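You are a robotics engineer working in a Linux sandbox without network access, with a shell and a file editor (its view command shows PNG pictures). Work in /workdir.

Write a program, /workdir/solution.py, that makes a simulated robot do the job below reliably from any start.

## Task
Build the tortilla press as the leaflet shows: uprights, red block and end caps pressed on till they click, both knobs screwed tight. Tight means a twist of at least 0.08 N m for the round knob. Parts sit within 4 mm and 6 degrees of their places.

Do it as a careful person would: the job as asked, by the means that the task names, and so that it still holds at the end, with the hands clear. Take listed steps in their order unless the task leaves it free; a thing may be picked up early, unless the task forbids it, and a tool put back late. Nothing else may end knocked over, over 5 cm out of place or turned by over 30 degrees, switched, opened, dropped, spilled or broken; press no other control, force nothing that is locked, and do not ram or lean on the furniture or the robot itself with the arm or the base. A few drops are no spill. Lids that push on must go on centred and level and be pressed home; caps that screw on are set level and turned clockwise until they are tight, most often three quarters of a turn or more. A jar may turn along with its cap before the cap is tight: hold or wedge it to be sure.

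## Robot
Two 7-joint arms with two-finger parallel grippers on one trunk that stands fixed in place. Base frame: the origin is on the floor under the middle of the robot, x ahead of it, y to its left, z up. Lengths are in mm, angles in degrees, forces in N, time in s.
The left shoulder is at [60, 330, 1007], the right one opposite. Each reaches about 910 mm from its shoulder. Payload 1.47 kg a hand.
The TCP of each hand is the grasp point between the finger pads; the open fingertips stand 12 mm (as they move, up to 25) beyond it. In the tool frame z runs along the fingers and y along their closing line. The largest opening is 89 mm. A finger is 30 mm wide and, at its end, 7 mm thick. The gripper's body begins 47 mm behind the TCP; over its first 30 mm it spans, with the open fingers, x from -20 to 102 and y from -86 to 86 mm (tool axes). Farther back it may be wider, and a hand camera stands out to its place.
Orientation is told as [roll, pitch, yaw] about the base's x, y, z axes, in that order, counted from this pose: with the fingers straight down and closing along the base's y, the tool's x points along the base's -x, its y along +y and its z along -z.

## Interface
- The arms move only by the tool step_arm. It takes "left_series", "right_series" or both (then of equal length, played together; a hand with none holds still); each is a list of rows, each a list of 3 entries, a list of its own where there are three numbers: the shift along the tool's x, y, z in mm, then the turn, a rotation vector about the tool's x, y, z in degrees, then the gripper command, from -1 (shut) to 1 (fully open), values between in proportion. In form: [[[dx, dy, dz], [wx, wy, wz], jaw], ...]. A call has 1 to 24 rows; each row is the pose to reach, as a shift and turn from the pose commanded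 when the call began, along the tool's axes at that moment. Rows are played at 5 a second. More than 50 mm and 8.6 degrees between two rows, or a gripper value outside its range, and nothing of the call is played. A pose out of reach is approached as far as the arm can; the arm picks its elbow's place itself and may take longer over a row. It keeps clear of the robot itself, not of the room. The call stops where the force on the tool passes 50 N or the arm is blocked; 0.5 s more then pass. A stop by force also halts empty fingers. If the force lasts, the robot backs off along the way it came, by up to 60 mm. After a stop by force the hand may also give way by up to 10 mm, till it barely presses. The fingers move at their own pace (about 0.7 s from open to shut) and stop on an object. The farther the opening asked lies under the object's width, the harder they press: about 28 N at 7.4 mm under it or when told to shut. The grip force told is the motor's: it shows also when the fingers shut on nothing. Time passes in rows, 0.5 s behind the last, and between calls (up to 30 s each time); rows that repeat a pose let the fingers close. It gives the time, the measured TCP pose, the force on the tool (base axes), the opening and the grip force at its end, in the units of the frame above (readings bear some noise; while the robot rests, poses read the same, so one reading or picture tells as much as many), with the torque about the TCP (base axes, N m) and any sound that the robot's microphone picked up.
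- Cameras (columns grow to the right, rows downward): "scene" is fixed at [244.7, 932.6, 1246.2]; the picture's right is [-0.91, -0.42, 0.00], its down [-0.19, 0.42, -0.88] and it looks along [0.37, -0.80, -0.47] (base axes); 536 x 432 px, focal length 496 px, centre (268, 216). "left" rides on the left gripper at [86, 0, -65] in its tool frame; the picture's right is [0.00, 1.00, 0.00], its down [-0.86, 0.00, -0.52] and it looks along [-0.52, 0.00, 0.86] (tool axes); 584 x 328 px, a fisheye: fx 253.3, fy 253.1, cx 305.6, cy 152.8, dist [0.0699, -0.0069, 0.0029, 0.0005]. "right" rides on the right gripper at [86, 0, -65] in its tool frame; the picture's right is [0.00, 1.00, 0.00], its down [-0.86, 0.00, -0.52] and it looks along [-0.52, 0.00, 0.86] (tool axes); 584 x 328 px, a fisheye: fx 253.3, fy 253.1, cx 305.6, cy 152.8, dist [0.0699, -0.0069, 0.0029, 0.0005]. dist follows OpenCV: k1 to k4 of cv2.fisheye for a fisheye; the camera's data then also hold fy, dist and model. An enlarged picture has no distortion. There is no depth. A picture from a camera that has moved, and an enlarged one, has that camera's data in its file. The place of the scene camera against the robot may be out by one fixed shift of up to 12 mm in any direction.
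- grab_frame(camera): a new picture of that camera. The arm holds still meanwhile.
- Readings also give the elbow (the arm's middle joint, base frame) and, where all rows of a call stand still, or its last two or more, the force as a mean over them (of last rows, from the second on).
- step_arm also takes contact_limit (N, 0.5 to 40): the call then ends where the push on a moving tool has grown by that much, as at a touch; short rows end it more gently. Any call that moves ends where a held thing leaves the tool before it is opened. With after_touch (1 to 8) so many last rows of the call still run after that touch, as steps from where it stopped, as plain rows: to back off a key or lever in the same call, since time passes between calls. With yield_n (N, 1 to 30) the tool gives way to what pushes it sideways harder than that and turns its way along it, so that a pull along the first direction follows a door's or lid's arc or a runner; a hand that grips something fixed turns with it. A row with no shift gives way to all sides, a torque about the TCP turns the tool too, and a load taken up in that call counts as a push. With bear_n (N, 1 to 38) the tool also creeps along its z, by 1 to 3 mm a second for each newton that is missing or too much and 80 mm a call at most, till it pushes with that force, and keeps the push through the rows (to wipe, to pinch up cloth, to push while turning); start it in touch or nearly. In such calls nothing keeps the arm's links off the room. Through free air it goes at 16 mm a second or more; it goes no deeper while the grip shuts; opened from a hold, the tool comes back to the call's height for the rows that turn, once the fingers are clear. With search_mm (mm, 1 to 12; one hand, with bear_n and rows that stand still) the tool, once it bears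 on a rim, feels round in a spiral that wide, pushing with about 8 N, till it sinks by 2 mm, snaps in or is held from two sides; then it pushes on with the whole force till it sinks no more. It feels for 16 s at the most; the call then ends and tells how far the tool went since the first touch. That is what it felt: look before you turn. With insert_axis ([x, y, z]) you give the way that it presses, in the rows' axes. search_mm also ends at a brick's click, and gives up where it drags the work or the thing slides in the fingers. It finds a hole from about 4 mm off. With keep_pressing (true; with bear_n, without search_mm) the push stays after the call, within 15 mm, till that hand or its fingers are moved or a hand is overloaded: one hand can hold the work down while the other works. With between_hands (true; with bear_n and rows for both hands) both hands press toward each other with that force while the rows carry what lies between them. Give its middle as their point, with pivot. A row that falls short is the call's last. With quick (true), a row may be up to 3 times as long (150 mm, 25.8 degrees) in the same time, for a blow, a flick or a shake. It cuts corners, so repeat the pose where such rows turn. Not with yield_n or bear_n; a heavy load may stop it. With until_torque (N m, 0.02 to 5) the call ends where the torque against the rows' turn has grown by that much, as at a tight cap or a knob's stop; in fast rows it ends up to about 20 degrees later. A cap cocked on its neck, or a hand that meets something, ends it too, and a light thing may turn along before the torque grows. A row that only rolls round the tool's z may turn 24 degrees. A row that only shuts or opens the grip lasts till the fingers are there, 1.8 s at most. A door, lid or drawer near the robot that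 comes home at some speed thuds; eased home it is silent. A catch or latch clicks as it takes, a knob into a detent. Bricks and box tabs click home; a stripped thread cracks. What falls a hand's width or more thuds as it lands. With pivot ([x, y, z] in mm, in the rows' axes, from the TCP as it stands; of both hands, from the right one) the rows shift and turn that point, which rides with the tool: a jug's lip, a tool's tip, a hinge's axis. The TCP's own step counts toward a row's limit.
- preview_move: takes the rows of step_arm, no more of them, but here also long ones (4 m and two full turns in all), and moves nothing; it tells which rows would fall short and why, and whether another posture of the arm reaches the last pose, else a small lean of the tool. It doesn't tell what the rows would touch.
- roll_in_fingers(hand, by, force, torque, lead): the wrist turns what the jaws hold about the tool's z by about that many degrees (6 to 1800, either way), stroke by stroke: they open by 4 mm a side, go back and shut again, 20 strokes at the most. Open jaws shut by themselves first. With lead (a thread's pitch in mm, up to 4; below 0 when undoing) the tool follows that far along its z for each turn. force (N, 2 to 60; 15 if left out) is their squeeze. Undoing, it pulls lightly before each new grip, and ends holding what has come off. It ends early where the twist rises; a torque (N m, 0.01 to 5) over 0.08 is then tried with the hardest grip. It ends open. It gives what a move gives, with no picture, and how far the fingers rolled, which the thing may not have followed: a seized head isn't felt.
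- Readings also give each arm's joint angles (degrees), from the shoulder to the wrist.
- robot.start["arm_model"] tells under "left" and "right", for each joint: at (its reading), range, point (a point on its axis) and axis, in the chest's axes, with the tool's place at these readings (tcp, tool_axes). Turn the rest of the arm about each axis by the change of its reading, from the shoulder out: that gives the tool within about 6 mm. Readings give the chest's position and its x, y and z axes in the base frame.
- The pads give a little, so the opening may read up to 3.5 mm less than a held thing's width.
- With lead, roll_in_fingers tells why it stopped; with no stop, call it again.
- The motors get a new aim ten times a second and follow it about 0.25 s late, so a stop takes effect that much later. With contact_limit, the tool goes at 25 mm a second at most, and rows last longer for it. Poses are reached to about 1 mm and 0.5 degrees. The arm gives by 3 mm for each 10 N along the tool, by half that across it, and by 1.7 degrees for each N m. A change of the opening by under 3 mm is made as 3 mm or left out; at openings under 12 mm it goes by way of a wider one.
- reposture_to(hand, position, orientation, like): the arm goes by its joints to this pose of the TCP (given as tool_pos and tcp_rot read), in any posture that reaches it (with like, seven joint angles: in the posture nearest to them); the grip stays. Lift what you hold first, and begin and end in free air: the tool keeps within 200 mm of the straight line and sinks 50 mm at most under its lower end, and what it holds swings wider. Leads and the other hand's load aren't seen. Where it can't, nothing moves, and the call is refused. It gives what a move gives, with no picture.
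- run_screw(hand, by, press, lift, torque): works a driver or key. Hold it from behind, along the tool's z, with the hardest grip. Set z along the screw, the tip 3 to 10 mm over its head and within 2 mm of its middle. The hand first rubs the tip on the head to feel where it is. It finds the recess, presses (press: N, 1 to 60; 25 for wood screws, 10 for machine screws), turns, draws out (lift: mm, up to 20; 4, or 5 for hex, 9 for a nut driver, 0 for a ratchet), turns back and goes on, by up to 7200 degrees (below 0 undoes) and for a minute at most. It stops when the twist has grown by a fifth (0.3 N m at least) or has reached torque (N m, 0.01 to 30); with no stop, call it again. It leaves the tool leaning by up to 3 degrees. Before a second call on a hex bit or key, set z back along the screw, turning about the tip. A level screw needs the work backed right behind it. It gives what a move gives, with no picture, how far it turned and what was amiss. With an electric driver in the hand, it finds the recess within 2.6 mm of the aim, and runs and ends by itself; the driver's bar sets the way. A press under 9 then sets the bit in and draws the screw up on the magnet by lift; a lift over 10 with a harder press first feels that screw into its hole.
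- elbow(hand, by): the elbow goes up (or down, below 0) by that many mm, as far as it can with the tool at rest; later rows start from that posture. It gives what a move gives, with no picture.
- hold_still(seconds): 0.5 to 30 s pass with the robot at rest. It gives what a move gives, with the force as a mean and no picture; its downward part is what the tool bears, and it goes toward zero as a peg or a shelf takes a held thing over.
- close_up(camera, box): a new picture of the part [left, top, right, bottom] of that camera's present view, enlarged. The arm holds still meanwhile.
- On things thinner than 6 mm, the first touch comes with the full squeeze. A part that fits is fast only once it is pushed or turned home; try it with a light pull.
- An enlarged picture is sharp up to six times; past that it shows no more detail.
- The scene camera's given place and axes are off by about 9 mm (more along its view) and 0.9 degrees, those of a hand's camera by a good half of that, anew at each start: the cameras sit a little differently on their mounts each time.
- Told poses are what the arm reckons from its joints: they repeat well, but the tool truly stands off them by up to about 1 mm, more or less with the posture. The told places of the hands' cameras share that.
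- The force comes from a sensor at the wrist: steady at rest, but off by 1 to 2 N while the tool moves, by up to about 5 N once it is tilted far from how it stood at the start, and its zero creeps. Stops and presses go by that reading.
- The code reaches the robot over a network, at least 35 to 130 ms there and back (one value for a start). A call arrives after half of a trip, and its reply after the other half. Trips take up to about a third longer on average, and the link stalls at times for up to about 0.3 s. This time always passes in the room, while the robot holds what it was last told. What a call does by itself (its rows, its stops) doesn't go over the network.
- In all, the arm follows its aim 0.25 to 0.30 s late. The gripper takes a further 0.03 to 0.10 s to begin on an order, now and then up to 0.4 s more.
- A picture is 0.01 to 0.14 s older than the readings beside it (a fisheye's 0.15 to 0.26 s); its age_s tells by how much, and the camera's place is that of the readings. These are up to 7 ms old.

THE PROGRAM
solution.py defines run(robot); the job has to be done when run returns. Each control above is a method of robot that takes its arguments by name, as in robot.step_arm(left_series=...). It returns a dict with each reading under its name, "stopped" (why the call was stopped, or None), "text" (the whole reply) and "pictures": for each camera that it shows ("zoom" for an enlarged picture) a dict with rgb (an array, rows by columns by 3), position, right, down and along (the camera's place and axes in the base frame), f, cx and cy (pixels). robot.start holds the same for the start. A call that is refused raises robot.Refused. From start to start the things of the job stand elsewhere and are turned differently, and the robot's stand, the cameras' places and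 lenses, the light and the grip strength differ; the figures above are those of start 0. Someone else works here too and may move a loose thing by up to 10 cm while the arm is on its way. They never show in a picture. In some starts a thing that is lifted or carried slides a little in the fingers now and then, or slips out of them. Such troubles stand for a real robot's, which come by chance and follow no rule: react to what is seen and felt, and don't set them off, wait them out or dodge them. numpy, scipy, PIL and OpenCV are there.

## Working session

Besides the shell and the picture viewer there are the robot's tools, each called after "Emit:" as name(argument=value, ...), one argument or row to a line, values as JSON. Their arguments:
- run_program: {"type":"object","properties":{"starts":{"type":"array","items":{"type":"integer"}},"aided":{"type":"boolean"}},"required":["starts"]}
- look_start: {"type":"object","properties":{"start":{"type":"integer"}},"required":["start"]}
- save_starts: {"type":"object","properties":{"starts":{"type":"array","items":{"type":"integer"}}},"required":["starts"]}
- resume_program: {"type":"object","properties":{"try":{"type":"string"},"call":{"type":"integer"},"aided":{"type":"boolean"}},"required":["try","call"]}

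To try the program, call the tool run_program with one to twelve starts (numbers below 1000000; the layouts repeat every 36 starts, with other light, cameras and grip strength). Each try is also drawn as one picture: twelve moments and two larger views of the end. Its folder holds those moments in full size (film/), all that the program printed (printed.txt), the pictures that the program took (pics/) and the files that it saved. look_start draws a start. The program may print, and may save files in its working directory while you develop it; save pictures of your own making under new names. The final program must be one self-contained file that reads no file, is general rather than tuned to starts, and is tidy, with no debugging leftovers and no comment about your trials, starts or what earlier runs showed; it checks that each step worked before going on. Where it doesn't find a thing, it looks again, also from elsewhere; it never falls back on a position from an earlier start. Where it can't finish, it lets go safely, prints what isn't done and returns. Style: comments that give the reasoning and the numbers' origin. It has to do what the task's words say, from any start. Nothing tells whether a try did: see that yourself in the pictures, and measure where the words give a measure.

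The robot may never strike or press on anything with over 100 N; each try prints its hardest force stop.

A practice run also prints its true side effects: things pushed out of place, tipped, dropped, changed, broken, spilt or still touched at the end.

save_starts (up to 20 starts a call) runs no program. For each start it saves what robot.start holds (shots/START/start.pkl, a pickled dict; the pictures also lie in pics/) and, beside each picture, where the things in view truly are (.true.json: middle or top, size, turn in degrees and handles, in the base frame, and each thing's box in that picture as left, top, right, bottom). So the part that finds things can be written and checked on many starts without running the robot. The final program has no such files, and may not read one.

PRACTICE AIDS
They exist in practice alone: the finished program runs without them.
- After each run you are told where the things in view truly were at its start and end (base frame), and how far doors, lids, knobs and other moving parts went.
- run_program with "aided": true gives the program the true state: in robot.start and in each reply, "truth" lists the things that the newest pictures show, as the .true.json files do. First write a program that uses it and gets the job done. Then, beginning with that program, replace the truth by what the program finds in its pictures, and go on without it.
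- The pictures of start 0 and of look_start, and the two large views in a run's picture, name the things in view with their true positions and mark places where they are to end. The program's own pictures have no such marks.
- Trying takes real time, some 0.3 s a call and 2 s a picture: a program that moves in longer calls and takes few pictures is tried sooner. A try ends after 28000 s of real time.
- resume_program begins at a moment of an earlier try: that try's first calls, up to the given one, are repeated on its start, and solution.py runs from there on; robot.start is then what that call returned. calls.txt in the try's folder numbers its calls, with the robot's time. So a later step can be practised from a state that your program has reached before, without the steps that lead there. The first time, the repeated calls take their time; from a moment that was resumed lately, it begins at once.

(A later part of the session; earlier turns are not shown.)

Emit:
run_program(
  starts=[5],
  aided=true,
)

```text
start 5: the program ran to its end; ended at 65 s after 36 calls; force stops 0; side effects: none; picture: runs/009_start5/film.png
truly, at the start (base frame, mm): press base middle [545.0, -38.0, 757.0], turned -5.0 degrees; press plate middle [654.0, 387.0, 769.0], turned -30.0 degrees; press lever middle [489.0, -454.0, 768.0], turned 162.0 degrees; long pin middle [558.0, -312.0, 760.0], turned -92.0 degrees; short pin middle [549.0, -366.0, 760.0], turned -92.0 degrees; short cheek middle [366.0, 327.0, 756.0], turned -1.0 degrees; short cheek middle [455.0, 345.0, 759.0], turned 171.0 degrees; tall post middle [786.0, -409.0, 749.0], turned 75.0 degrees; tall post middle [775.0, -355.0, 749.0], turned 80.0 degrees; pressure block middle [630.0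, 198.0, 769.0], turned 0.0 degrees; red end cap middle [433.0, -307.0, 760.0], turned -92.0 degrees; red end cap middle [431.0, -361.0, 760.0], turned -92.0 degrees; round knob middle [522.0, 218.0, 766.0], turned 75.0 degrees; round knob middle [713.0, 217.0, 757.0], turned 89.0 degrees; press plate board middle [540.0, 285.0, 750.0], turned -90.0 degrees; cork rest middle [630.0, 198.0, 758.0], turned -90.0 degrees
truly, at the end (base frame, mm): press base middle [545.0, -38.0, 757.0], turned -5.0 degrees; press plate middle [654.0, 387.0, 769.0], turned -30.0 degrees; press lever middle [489.0, -454.0, 768.0], turned 162.0 degrees; long pin middle [558.0, -312.0, 760.0], turned -92.0 degrees; short pin middle [549.0, -366.0, 760.0], turned -92.0 degrees; short cheek middle [366.0, 327.0, 756.0], turned -1.0 degrees; short cheek middle [455.0, 345.0, 759.0], turned 171.0 degrees; tall post middle [786.0, -409.0, 749.0], turned 75.0 degrees; tall post middle [775.0, -355.0, 749.0], turned 80.0 degrees; pressure block middle [630.0, 198.0, 769.0], turned 0.0 degrees; red end cap middle [433.0, -307.0, 760.0], turned -92.0 degrees; red end cap middle [431.0, -361.0, 760.0], turned -92.0 degrees; round knob middle [522.0, 218.0, 766.0], turned 75.0 degrees; round knob middle [713.0, 217.0, 757.0], turned 89.0 degrees; press lever board middle [546.0, -400.0, 750.0], turned -92.0 degrees; press plate board middle [540.0, 285.0, 750.0], turned -90.0 degrees
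```

```bash
cd /workdir; d=$(ls -d runs/* | tail -1); ls $d; cat $d/log.txt | cut -c1-400
```

```text
calls.txt
calls_log.txt
film
film.png
log.txt
pics
printed.txt
solution.py
dict_keys(['stopped', 'text', 'every row is in reach', 'truth', 'pictures']) every row is in reach (np.float64(0.8799833806884387), np.float64(0.00895386451736685))
dict_keys(['stopped', 'text', 'right hand would fall short', 'truth', 'pictures']) right hand would fall short: row 1 (row 1: the arm is stretched; short by 89.0 mm and 0.0 degrees; no clear posture reaches the last pose from here) (np.float64(1.1172735069410722), np.float64(0.007162867760288674))
dict_keys(['stopped', 'text', 'every row is in reach', 'truth', 'pictures']) every row is in reach (np.float64(0.9721160113788647), np.float64(4.477976990969694))
(550, -105, 900) -180 (0, -45, 0) None [1.4 0.5] [50.7 26.8] [ 29.1   5.3  -4.3 132.7 -90.9  17.1 108.8] [ 131.  -294.9 1294. ]
(550, -105, 900) -90 (0, -45, 0) None [0.8 0.3] [ 50.7 -63.2] [ 28.2   5.2  -3.7 132.8 -90.   16.7  18.3] [ 130.9 -296.  1294. ]
(550, -105, 900) 0 (0, -45, 0) None [0.3 0.2] [  50.7 -153.2] [ 27.6   5.3  -3.  132.6 -90.2  16.8 -71.9] [ 130.9 -296.  1294. ]
(550, -105, 900) 0 (0, -60, 0) None [1.  0.4] [  48.4 -157.8] [  30.7    5.3   -0.3  136.  -122.3   31.2  -37.3] [ 127.9 -289.9 1293.9]
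(550, -105, 900) -90 (0, -60, 0) None [1.  0.2] [ 48.4 -67.8] [  26.8    5.5    3.5  135.9 -121.7   31.1   52. ] [ 130.  -291.  1294.1]
(550, -105, 900) -180 (0, -60, 0) None [0.8 0.3] [48.4 22.2] [  23.     5.3    7.2  135.9 -121.5   31.2  141.6] [ 130.  -292.9 1294. ]
(480, -200, 900) -180 (0, -45, 0) None [1.  0.4] [34.1 20.6] [  20.   -11.9   -6.6  150.6 -107.2   11.1  115.9] [  53.1 -338.8 1304. ]
(480, -200, 900) -180 (45, 0, 0) None [0.6 0.1] [54.7 -8.5] [ 93.2 -49.9 -90.  137.3  -7.5  40.7   7.8] [ 125.1 -551.  1195.9]
(600, -300, 900) -180 (-45, 0, 0) None [1.  0.2] [79.3 28.2] [ 163.2  -38.  -131.7   94.5  -63.8   94.6   47.8] [ 270.  -351.9 1217.1]
(500, -300, 900) -180 (0, 30, 0) None [0.6 0.4] [80.   2.6] [ 134.6  -39.5 -117.1   96.   -24.6   95.1   25. ] [ 236.9 -443.  1218. ]
(860, -330, 900) -180 (0, -28, 0) None [2.7 0.5] [95.8  0. ] [ 157.4  -65.1 -129.4   52.7  -55.1   52.1   20.3] [ 334.  -400.1 1100.1]
(500, -330, 950) -180 (0, 0, 0) None [1.7 0.5] [63.3  0. ] [ 82.8 -23.4 -75.7 124.3 -25.6  63.7  20.3] [  97.  -439.9 1281. ]
(500, -330, 950) -90 (0, 0, 0) None [0.9 0.3] [ 63.3 -90. ] [ 93.2 -44.9 -76.8 121.4 -44.7  76.6 -55.7] [ 122.  -525.1 1222.9]
(500, -330, 950) 0 (0, 0, 0) None [0.5 0.2] [  63.3 -180. ] [  99.7  -62.6  -72.8  119.7  -57.8   90.  -136.5] [ 151.9 -571.2 1155.8]
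(500, -330, 950) 20 (0, 0, 0) None [0.5 0.2] [ 63.3 160. ] [ 100.6  -65.2  -72.   119.5  -59.6   92.2 -155.1] [ 156.9 -576.  1145. ]
[ -7.1  -4.7   6.9 125.1   0.7  59.3 119.5] 51.80
[ 0.3  0.1  0.4  0.  -0.   0.1]
   [ 0.3  0.   0.4  0.  -0.   0.1]
[ 0.3  0.   0.4  0.  -0.   0.1]
   [ 0.3  0.   0.4  0.  -0.   0.1]
[-0.6  0.4 -0.7  0.  -0.   0.1]
   [-0.6  0.3 -0.7  0.  -0.   0.1]
[ 0.4 -0.4  0.2  0.  -0.  -0.4]
   [ 0.4 -0.3  0.2  0.  -0.  -0.4]
[-0.4  0.1 -0.3 -0.1 -0.1 -0. ]
   [-0.3  0.1 -0.2 -0.   0.1  0. ]
[-0.4  0.1 -0.3 -0.   0.1  0. ]
   [-0.4  0.1 -0.3 -0.   0.1  0. ]
[ 0.4 -0.6  0.9 -0.   0.1  0. ]
   [ 0.4 -0.5  0.9 -0.   0.1  0. ]
```

```bash
cd /workdir; ls; ls src dev runs
```

```text
dev
pics
runs
shots
solution.py
src
start0
dev:
build.py
debug.py
leaf0.png
leaf1.png
lib0.py
m1.py
m2.py
m3.py
m4.py
m5.py
measure.py
mont.py
truth.py
x1.py

runs:
002_start1
003_start1
004_start1
005_start1
007_start5
008_start5
009_start5

src:
a_geom.py
b_shape.py
c_parts.py
d_vision.py
e_arm.py
```

```bash
cd /workdir; cat src/a_geom.py src/b_shape.py src/c_parts.py
```

```text
import itertools

import cv2
import numpy as np
from scipy.spatial.transform import Rotation

# ----------------------------------------------------------------------------
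# Poses: 4 x 4 matrices, lengths in mm, angles in degrees
# ----------------------------------------------------------------------------
X, Y, Z = AXES = np.eye(3)


def vec(*values):
    return np.array(values, float)


def unit(v):
    return v / np.maximum(np.linalg.norm(v, axis=-1, keepdims=True), 1e-9)


def turn(axis, degrees):
    return Rotation.from_rotvec(np.asarray(axis, float) * degrees, degrees=True).as_matrix()


def pose(position=(0, 0, 0), rotation=None):
    T = np.eye(4)
    T[:3, 3] = position
    if rotation is not None:
        T[:3, :3] = rotation
    return T


def inv(T):
    return pose(-T[:3, :3].T @ T[:3, 3], T[:3, :3].T)


def apply(T, points):
    return np.asarray(points, float) @ T[:3, :3].T + T[:3, 3]


def shifted(T, offset):
    """T moved by an offset that is given in the outer frame."""
    return pose(offset) @ T


def nudged(T, step):
    """T moved by step[:3] and turned about its own origin by step[3:], in the outer axes."""
    return pose(T[:3, 3] + step[:3], turn(step[3:], 1) @ T[:3, :3])


def rotvec(R):
    return Rotation.from_matrix(R).as_rotvec(degrees=True)


def difference(A, B):
    """The step that nudges B into A."""
    return np.r_[A[:3, 3] - B[:3, 3], rotvec(A[:3, :3] @ B[:3, :3].T)]


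def gap(A, B):
    """Distance and angle between two poses."""
    step = difference(A, B)
    return np.linalg.norm(step[:3]), np.linalg.norm(step[3:])


def angle(a, b):
    return np.degrees(np.arccos(np.clip(unit(a) @ unit(b), -1, 1)))


def heading(v):
    return np.degrees(np.arctan2(v[1], v[0]))


def wrap(degrees):
    return (degrees + 180) % 360 - 180


def aligning(a, b):
    """The smallest rotation that takes direction a to direction b."""
    axis = np.cross(a, b)
    if np.linalg.norm(axis) < 1e-6:
        axis = np.cross(a, X if abs(unit(a)[0]) < 0.9 else Y)
    return turn(unit(axis), angle(a, b))


# ----------------------------------------------------------------------------
# Shapes: boxes and rods, with the edges and colours that a camera can see of them
# ----------------------------------------------------------------------------
PLAIN, HOLE, METAL = range(3)   # kinds of edge
FLAT = 1e-3                     # length of the second normal of an edge that has no second face


class Shape:
    """A rigid thing. Each edge sample is a short piece of a rounded edge: a point on the axis
    of the rounding, the edge's direction, both faces' normals, the radius, a weight and a kind.
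    Each spot is a surface point with its normal and a weight, listed under its colour."""

    def __init__(self, name, spacing=4.0):
        self.name, self.spacing = name, spacing
        self.boxes, self.rods, self.samples, self.spots = [], [], [], {}

    def line(self, a, b, n1, n2, rounding=0.0, weight=1.0, kind=PLAIN):
        length = np.linalg.norm(b - a)
        margin = min(0.25, (1.5 + rounding) / length)
        for s in np.linspace(margin, 1 - margin, max(2, int(length / self.spacing))):
            point = a + s * (b - a) - rounding * (n1 + n2)
            self.samples.append(np.r_[point, unit(b - a), n1, n2, rounding, weight, kind])

    def ring(self, centre, normal, radius, side=1.0, rounding=0.0, weight=1.0, kind=PLAIN):
        """The rim of a rod's end. A mere mark on a face has no side face, told by side = FLAT;
        a hole's rim has side = -FLAT, which points to its dark side."""
        u = unit(np.cross(normal, X if abs(normal[0]) < 0.9 else Y))
        for a in np.linspace(0, 360, max(14, int(6.3 * radius / self.spacing)), endpoint=False):
            out = turn(normal, a) @ u
            point = centre + radius * out - rounding * (normal + side * out)
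            self.samples.append(np.r_[point, np.cross(normal, out), normal, side * out, rounding, weight, kind])

    def hole(self, centre, normal, radius, weight=1.0):
        self.ring(centre, normal, radius, -FLAT, weight=weight, kind=HOLE)
        self.spot("hole", centre, normal, 4)

    def spot(self, colour, point, normal, weight=1.0):
        self.spots.setdefault(colour, []).append(np.r_[point, normal, weight])

    def box(self, low, high, rounding=0.0, weight=1.0, colour=None):
        low, high = vec(*low), vec(*high)
        self.boxes.append((low, high))
        for k in range(3):
            i, j = (k + 1) % 3, (k + 2) % 3
            for si, sj in itertools.product((-1, 1), repeat=2) if weight else ():
                a = low.copy()
                a[i], a[j] = (low, high)[si > 0][i], (low, high)[sj > 0][j]
                self.line(a, a + AXES[k] * (high - low), si * AXES[i], sj * AXES[j], rounding, weight)
            for side, u, v in itertools.product((0, 1), (0.25, 0.75), (0.25, 0.75)) if colour else ():
                share = side * AXES[k] + u * AXES[i] + v * AXES[j]
                self.spot(colour, low + share * (high - low), (2 * side - 1) * AXES[k])

    def rod(self, x, y, z0, z1, radius, weight=1.0, kind=PLAIN, colour=None):
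        """A cylinder along z. Its two outlines are samples with no normals, one for each side."""
        self.rods.append((vec(x, y, (z0 + z1) / 2), radius, (z1 - z0) / 2))
        for z in np.linspace(z0 + 1.5, z1 - 1.5, max(3, int((z1 - z0) / self.spacing))):
            for side in (-1, 1):
                self.samples.append(np.r_[x, y, z, side * Z, np.zeros(6), radius, weight, kind])
        for share, a in itertools.product((0.3, 0.7), range(0, 360, 45)) if colour else ():
            out = turn(Z, a) @ X
            self.spot(colour, vec(x, y, z0 + share * (z1 - z0)) + radius * out, out)

    def done(self):
        self.samples = np.array(self.samples).reshape(-1, 15)
        self.spots = {colour: np.array(rows) for colour, rows in self.spots.items()}
        corners = [low + vec(*share) * (high - low) for low, high in self.boxes
                   for share in itertools.product((0, 1), repeat=3)]
        corners += [centre + turn(Z, a) @ vec(radius, 0, side * half) for centre, radius, half in self.rods
                    for a in range(0, 360, 30) for side in (-1, 1)]
        self.corners = np.array(corners)
        self.middle = (self.corners.min(0) + self.corners.max(0)) / 2
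        self.radius = np.linalg.norm(self.corners - self.middle, axis=1).max()
        return self

    def distance(self, points):
        """Signed distance from the surface, below 0 inside."""
        offsets = [np.abs(points - (low + high) / 2) - (high - low) / 2 for low, high in self.boxes]
        for centre, radius, half in self.rods:
            d = points - centre
            offsets.append(np.stack([np.hypot(d[..., 0], d[..., 1]) - radius, np.abs(d[..., 2]) - half], -1))
        return np.min([np.linalg.norm(np.maximum(q, 0), axis=-1) + np.minimum(q.max(-1), 0) for q in offsets], 0)

    def hides(self, points, eye, grow):
        """Which points have some of the shape, grown by so many mm, between them and the eye."""
        ray = eye - points
        ray = np.where(np.abs(ray) < 1e-9, 1e-9, ray)
        hidden = np.zeros(len(points), bool)
        for low, high in self.boxes:
            t0, t1 = (low - grow - points) / ray, (high + grow - points) / ray
            hidden |= np.maximum(np.minimum(t0, t1).max(1), 0) < np.minimum(np.maximum(t0, t1).min(1), 1)
        for centre, radius, half in self.rods:
            d = points - centre
            a = (ray[:, :2] ** 2).sum(1)
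            nearest = -(d[:, :2] * ray[:, :2]).sum(1) / a
            square = nearest ** 2 - ((d[:, :2] ** 2).sum(1) - (radius + grow) ** 2) / a
            chord = np.sqrt(np.maximum(square, 0))
            t0, t1 = (-half - grow - d[:, 2]) / ray[:, 2], (half + grow - d[:, 2]) / ray[:, 2]
            enter = np.maximum(np.maximum(nearest - chord, np.minimum(t0, t1)), 0)
            hidden |= (square > 0) & (enter < np.minimum(np.minimum(nearest + chord, np.maximum(t0, t1)), 1))
        return hidden

    def edges(self, eye):
        """The edge samples that an eye sees: points, directions, weights, kinds and second normals."""
        s = self.samples
        axis, along, n1, n2, radius = s[:, :3], s[:, 3:6], s[:, 6:9], s[:, 9:12], s[:, 12:13]
        sight = unit(eye - axis)
        f1, f2 = (n1 * sight).sum(1), (n2 * sight).sum(1)
        outward = unit(np.cross(along, sight))
        outward *= np.where(((n1 + n2) * outward).sum(1) < 0, -1, 1)[:, None]
        crease = (f1 > 0.05) & (f2 > 0.05)
        points = axis + radius * np.where(crease[:, None], unit(n1 + n2), outward)
        # Between two faces of one colour an edge is faint and its highlight wanders.
        weight = s[:, 13] * np.where(crease, 0.4, 1.0)
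        seen = (~n1.any(1) | (np.maximum(f1, f2) > 0.15)) & ~self.hides(points, eye, -0.9)
        seen &= np.abs((along * sight).sum(1)) < 0.95
        return points[seen], along[seen], weight[seen], s[seen, 14], n2[seen]


# ----------------------------------------------------------------------------
# The kit. All sizes were measured on enlarged pictures of the parts.
# The press frame lies in the middle of the base's top, x toward the tall posts.
# As the leaflet shows, the pins go in along +y, from the side of the plate's stud.
# ----------------------------------------------------------------------------
BASE_HEIGHT = 34.0
MORTISE_DEPTH = 23.0
HINGE_X = 105.0                 # the cheeks stand at -105, the posts at +105
CHEEK_Y, POST_Y = 32.0, 25.0    # middles of the mortises
PLATE_HINGE_Z, LEVER_HINGE_Z = 26.0, 71.0
SIDES = (X, -X, Y, -Y, Z, -Z)


def kit_part(shape, colour, symmetry, rests, holds, grams):
    """symmetry: how many turns about z leave it the same. rests: its directions that can point
    up while it lies still. holds: (closing axis, width, points to grip about) for the fingers."""
    shape.colour, shape.rests, shape.holds, shape.grams = colour, rests, holds, grams
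    shape.twins = [pose(rotation=turn(Z, 360 * k / symmetry)) for k in range(symmetry)]
    return shape.done()


def make_base():
    s = Shape("base", 5)
    s.box((-140, -85, -BASE_HEIGHT), (140, 85, 0), weight=0.6)
    for x, y in ((-HINGE_X, CHEEK_Y), (-HINGE_X, -CHEEK_Y), (HINGE_X, POST_Y), (HINGE_X, -POST_Y)):
        for side in (-1, 1):
            s.line(vec(x - 18.4, y + side * 9.4, 0), vec(x + 18.4, y + side * 9.4, 0), Z, -side * FLAT * Y, 0, 2, HOLE)
            s.line(vec(x + side * 18.4, y - 9.4, 0), vec(x + side * 18.4, y + 9.4, 0), Z, -side * FLAT * X, 0, 2, HOLE)
    s.ring(vec(0, 0, 0.2), Z, 68, FLAT)
    for a in range(0, 360, 30):
        s.spot("pale", turn(Z, a) @ vec(55, 0, 0), Z)
    return kit_part(s, "wood", 1, [Z], [], 1000)


def make_upright(name, length, hole_z):
    """Origin in the middle; the hole is at the +z end and runs along y."""
    s = Shape(name, 3)
    s.box((-18, -9, -length / 2), (18, 9, length / 2), 1.0, colour="brown")
    for side in (-1, 1):
        s.hole(vec(0, side * 9, hole_z + MORTISE_DEPTH - length / 2), side * Y, 5.9)
    # Held 45 mm or more over its foot, it can go 10 mm into the mortise with the fingers clear.
    points = [vec(0, 0, z - length / 2) for z in np.arange(length - 12, 20, -11)]
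    return kit_part(s, "brown", 2, [Y, X, Z, -Z], [(X, 36, points), (Y, 18, points)], 0.42 * length)


def add_stud(s, x, y, z):
    s.rod(x, y, z, z + 11, 3, kind=METAL, colour="steel")
    s.ring(vec(x, y, z + 11), Z, 3, rounding=0.6, kind=METAL)
    s.spot("steel", vec(x, y, z + 11), Z, 6)


def make_plate():
    """Origin in the middle of the underside; the rib's tongue points along -x."""
    s = Shape("plate", 5)
    s.box((-75, -75, 0), (75, 75, 14), 0.5)
    s.box((-120, -22, 14), (60, 22, 38), 0.7)
    s.hole(vec(-15, 0, 38), Z, 5.4, 2)
    for side in (-1, 1):
        s.hole(vec(-HINGE_X, side * 22, PLATE_HINGE_Z), side * Y, 5.7)
    add_stud(s, 45, -53, 14)
    # Slab and rib together balance at x = -11.
    return kit_part(s, "wood", 1, [Z], [(Y, 44, [vec(-11, 0, 26)])], 300)


def make_lever():
    """Origin in the middle of the bar; the hole is at the +x end."""
    s = Shape("lever", 5)
    s.box((-127.5, -15, -13), (127.5, 15, 13), 1.0)
    for side in (-1, 1):
        s.hole(vec(112.5, side * 15, 0), side * Y, 5.9)
    add_stud(s, -109.5, 0, 13)
    points = [vec(x, 0, 0) for x in (0, -20, 20)]
    return kit_part(s, "wood", 1, [Z, Y, -Y], [(Y, 30, points), (Z, 26, points)], 120)


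def make_block():
    """Origin at the root of its peg. It can balance on the peg, or tip over it to one side."""
    s = Shape("block", 3)
    s.box((-28, -16, 0), (28, 16, 20), 1.0, colour="red")
    s.rod(0, 0, -13, 0, 5, 0.5)
    rests = [Z, -Z, Y, X, turn(X, -48) @ Z, turn(Y, 29) @ Z]
    holds = [(Y, 32, [vec(x, 0, 10) for x in (0, -14, 14)]), (X, 56, [vec(0, 0, 10)])]
    return kit_part(s, "red", 2, rests, holds, 25)


def make_pin(name, length):
    """Origin under the head; the shaft runs along +z."""
    s = Shape(name, 2.5)
    s.box((-10, -10, -16), (10, 10, 0), 1.5, colour="black")
    s.rod(0, 0, 0, length, 5, kind=METAL, colour="steel")
    s.ring(vec(0, 0, length), Z, 5, rounding=1, weight=2, kind=METAL)
    points = [vec(0, 0, z) for z in (-10, -14, -18, -22)]
    return kit_part(s, "black", 4, [X], [(X, 20, points)], 60)


def make_cap():
    """Origin at the mouth of its bore; the body lies along +z."""
    s = Shape("cap", 2)
    s.box((-10, -10, 0), (10, 10, 18), 1.0, colour="red")
    s.hole(vec(0, 0, 0), -Z, 5.5)
    points = [vec(0, 0, z) for z in (10, 14, 18, 22)]
    return kit_part(s, "red", 4, [X, Z, -Z], [(X, 20, points)], 8)


def make_knob():
    """Origin at the mouth of its thread. On its side it leans on head and foot, 17 degrees off level."""
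    s = Shape("knob", 2)
    s.rod(0, 0, 0, 15, 9, colour="brown")
    s.rod(0, 0, 19, 30, 15, colour="brown")
    s.rods[-1] = (vec(0, 0, 24.5), 15, 7.5)     # the solid head includes its cone and its rounded top
    s.ring(vec(0, 0, 0), -Z, 9)
    s.ring(vec(0, 0, 19), -Z, 15)
    s.ring(vec(0, 0, 32), Z, 15, rounding=3)
    s.hole(vec(0, 0, 0), -Z, 3.3, 0.5)
    s.spot("brown", vec(0, 0, 32), Z, 4)
    return kit_part(s, "brown", 24, [Z, -Z, turn(X, -73) @ Z], [(X, 30, [vec(0, 0, 25)])], 10)


def make_board(name, fittings):
    """A 330 x 240 mm tray, origin in the middle of its top, with its low frames and rests."""
    s = Shape(name, 8)
    s.box((-165, -120, -10), (165, 120, 0), 1.0)
    for x, y in itertools.product(np.linspace(-150, 150, 7), np.linspace(-105, 105, 5)):
        s.spot("yellow", vec(x, y, 0), Z)
    for x, y, length, width, height in fittings:
        s.box((x - length / 2, y - width / 2, 0), (x + length / 2, y + width / 2, height))
    return kit_part(s, "yellow", 1, [Z], [], 0)


BASE, PLATE, LEVER, BLOCK, CAP, KNOB = make_base(), make_plate(), make_lever(), make_block(), make_cap(), make_knob()
CHEEK = make_upright("cheek", 68, PLATE_HINGE_Z)
POST = make_upright("post", 112, LEVER_HINGE_Z)
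LONG_PIN, SHORT_PIN = make_pin("long pin", 94), make_pin("short pin", 80)
PLATE_BOARD = make_board("plate board", [(-125, 5, 28, 45, 10), (-125, 75, 28, 45, 10), (90, -87, 56, 32, 16)])
LEVER_BOARD = make_board("lever board", [(130, 88, 28, 45, 10), (130, 19, 28, 45, 10),
                                         (27, 88, 7, 28, 5), (26, 34, 7, 28, 5)])

# Where each part belongs, in the press frame.
ALONG_PIN = turn(X, -90)
CHEEK_SEATS = [pose((-HINGE_X, y, 34 - MORTISE_DEPTH)) for y in (CHEEK_Y, -CHEEK_Y)]
POST_SEATS = [pose((HINGE_X, y, 56 - MORTISE_DEPTH)) for y in (POST_Y, -POST_Y)]
PLATE_SEAT = pose()
LONG_PIN_SEAT = pose((-HINGE_X, -CHEEK_Y - 9, PLATE_HINGE_Z), ALONG_PIN)
BLOCK_SEAT = pose((-15, 0, 38))
LEVER_SEAT = pose((HINGE_X - 112.5, 0, LEVER_HINGE_Z))
SHORT_PIN_SEAT = pose((HINGE_X, -POST_Y - 9, LEVER_HINGE_Z), ALONG_PIN)
CAP_SEATS = [pose((HINGE_X, POST_Y + 9, LEVER_HINGE_Z), ALONG_PIN),
             pose((-HINGE_X, CHEEK_Y + 9, PLATE_HINGE_Z), ALONG_PIN)]
KNOB_SEATS = [PLATE_SEAT @ pose((45, -53, 14)), LEVER_SEAT @ pose((-109.5, 0, 13))]


# ----------------------------------------------------------------------------
# The hand, in the tool frame, measured on pictures from the other hand
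# ----------------------------------------------------------------------------
CAMERA_MOUNT = pose((86, 0, -65), np.array([Y, unit(vec(-0.855, 0, -0.519)), unit(vec(-0.519, 0, 0.855))]).T)
FULL_OPENING = 88.8


def tip_reach(opening):
    """How far the fingertips stand beyond the TCP: they swing on 55 mm links."""
    return np.sqrt(55 ** 2 - (opening / 2 - 8.9) ** 2) - 30


def knuckle(opening):
    """(y, z) of the outer corner of a finger's linkage."""
    table = (0, 22, 53, 89)
    return np.interp(opening, table, (52, 63, 76, 87)), np.interp(opening, table, (-37, -43, -52, -68))


def hand_shape(opening):
    """The parts of the hand that stand in its own camera's view."""
    s, half, tip = Shape("hand"), opening / 2, tip_reach(opening)
    for side in (-1, 1):
        for x, y0, y1, z0, z1 in ((15, 0, 7, -40, 0), (8, 7, 13, -45, -7), (14, 3, 20, -75, -39), (12, 15, 45, -75, -48)):
            low, high = sorted((side * (half + y0), side * (half + y1)))
            s.box((-x, low, tip + z0), (x, high, tip + z1), weight=0)
    s.box((-25, -55, -150), (28, 55, -46), weight=0)
    return s.done()


def hand_balls(opening):
    """The hand as balls: x, y, z, radius, and the share of a safety margin that each needs.
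    The pads are known best and have to come closest."""
    half, tip = opening / 2, tip_reach(opening)
    corner_y, corner_z = knuckle(opening)
    finger = [(x, half + 3.5, tip - z, 3.5, 0) for x in (-11.5, -4, 4, 11.5) for z in (3.5, 11, 19, 27, 36)]
    finger += [(0, half + 6.5, tip - z, 6.5, 0.1) for z in (13, 22, 31, 40)]
    finger += [(x, half + y, tip - z, 7.5, 0.2) for x in (-6, 6) for y, z in ((12, 46), (21, 53), (29, 60))]
    finger += [(0, corner_y - 8, corner_z - 2, 9, 0.4), (0, (corner_y + half + 21) / 2, (corner_z + tip - 62) / 2, 9, 0.4)]
    balls = finger + [(x, -y, z, r, share) for x, y, z, r, share in finger]
    balls += [(x, y, -59, 13, 0.4) for x in (-8, 15) for y in (-40, -20, 0, 20, 40)]
    balls += [(0, y, z, r, 1) for y in (-25, 0, 25) for z, r in ((-85, 30), (-120, 36))]
    balls += [(-43, 0, z, 20, 1) for z in (-112, -138)]
    balls += [(90, 0, -72, 21, 0.6), (68, 0, -94, 11, 1), (50, 0, -108, 11, 1)]
    balls += [(0, 0, z, 43, 1) for z in (-160, -195, -230, -260)]
    return np.array(balls)
```

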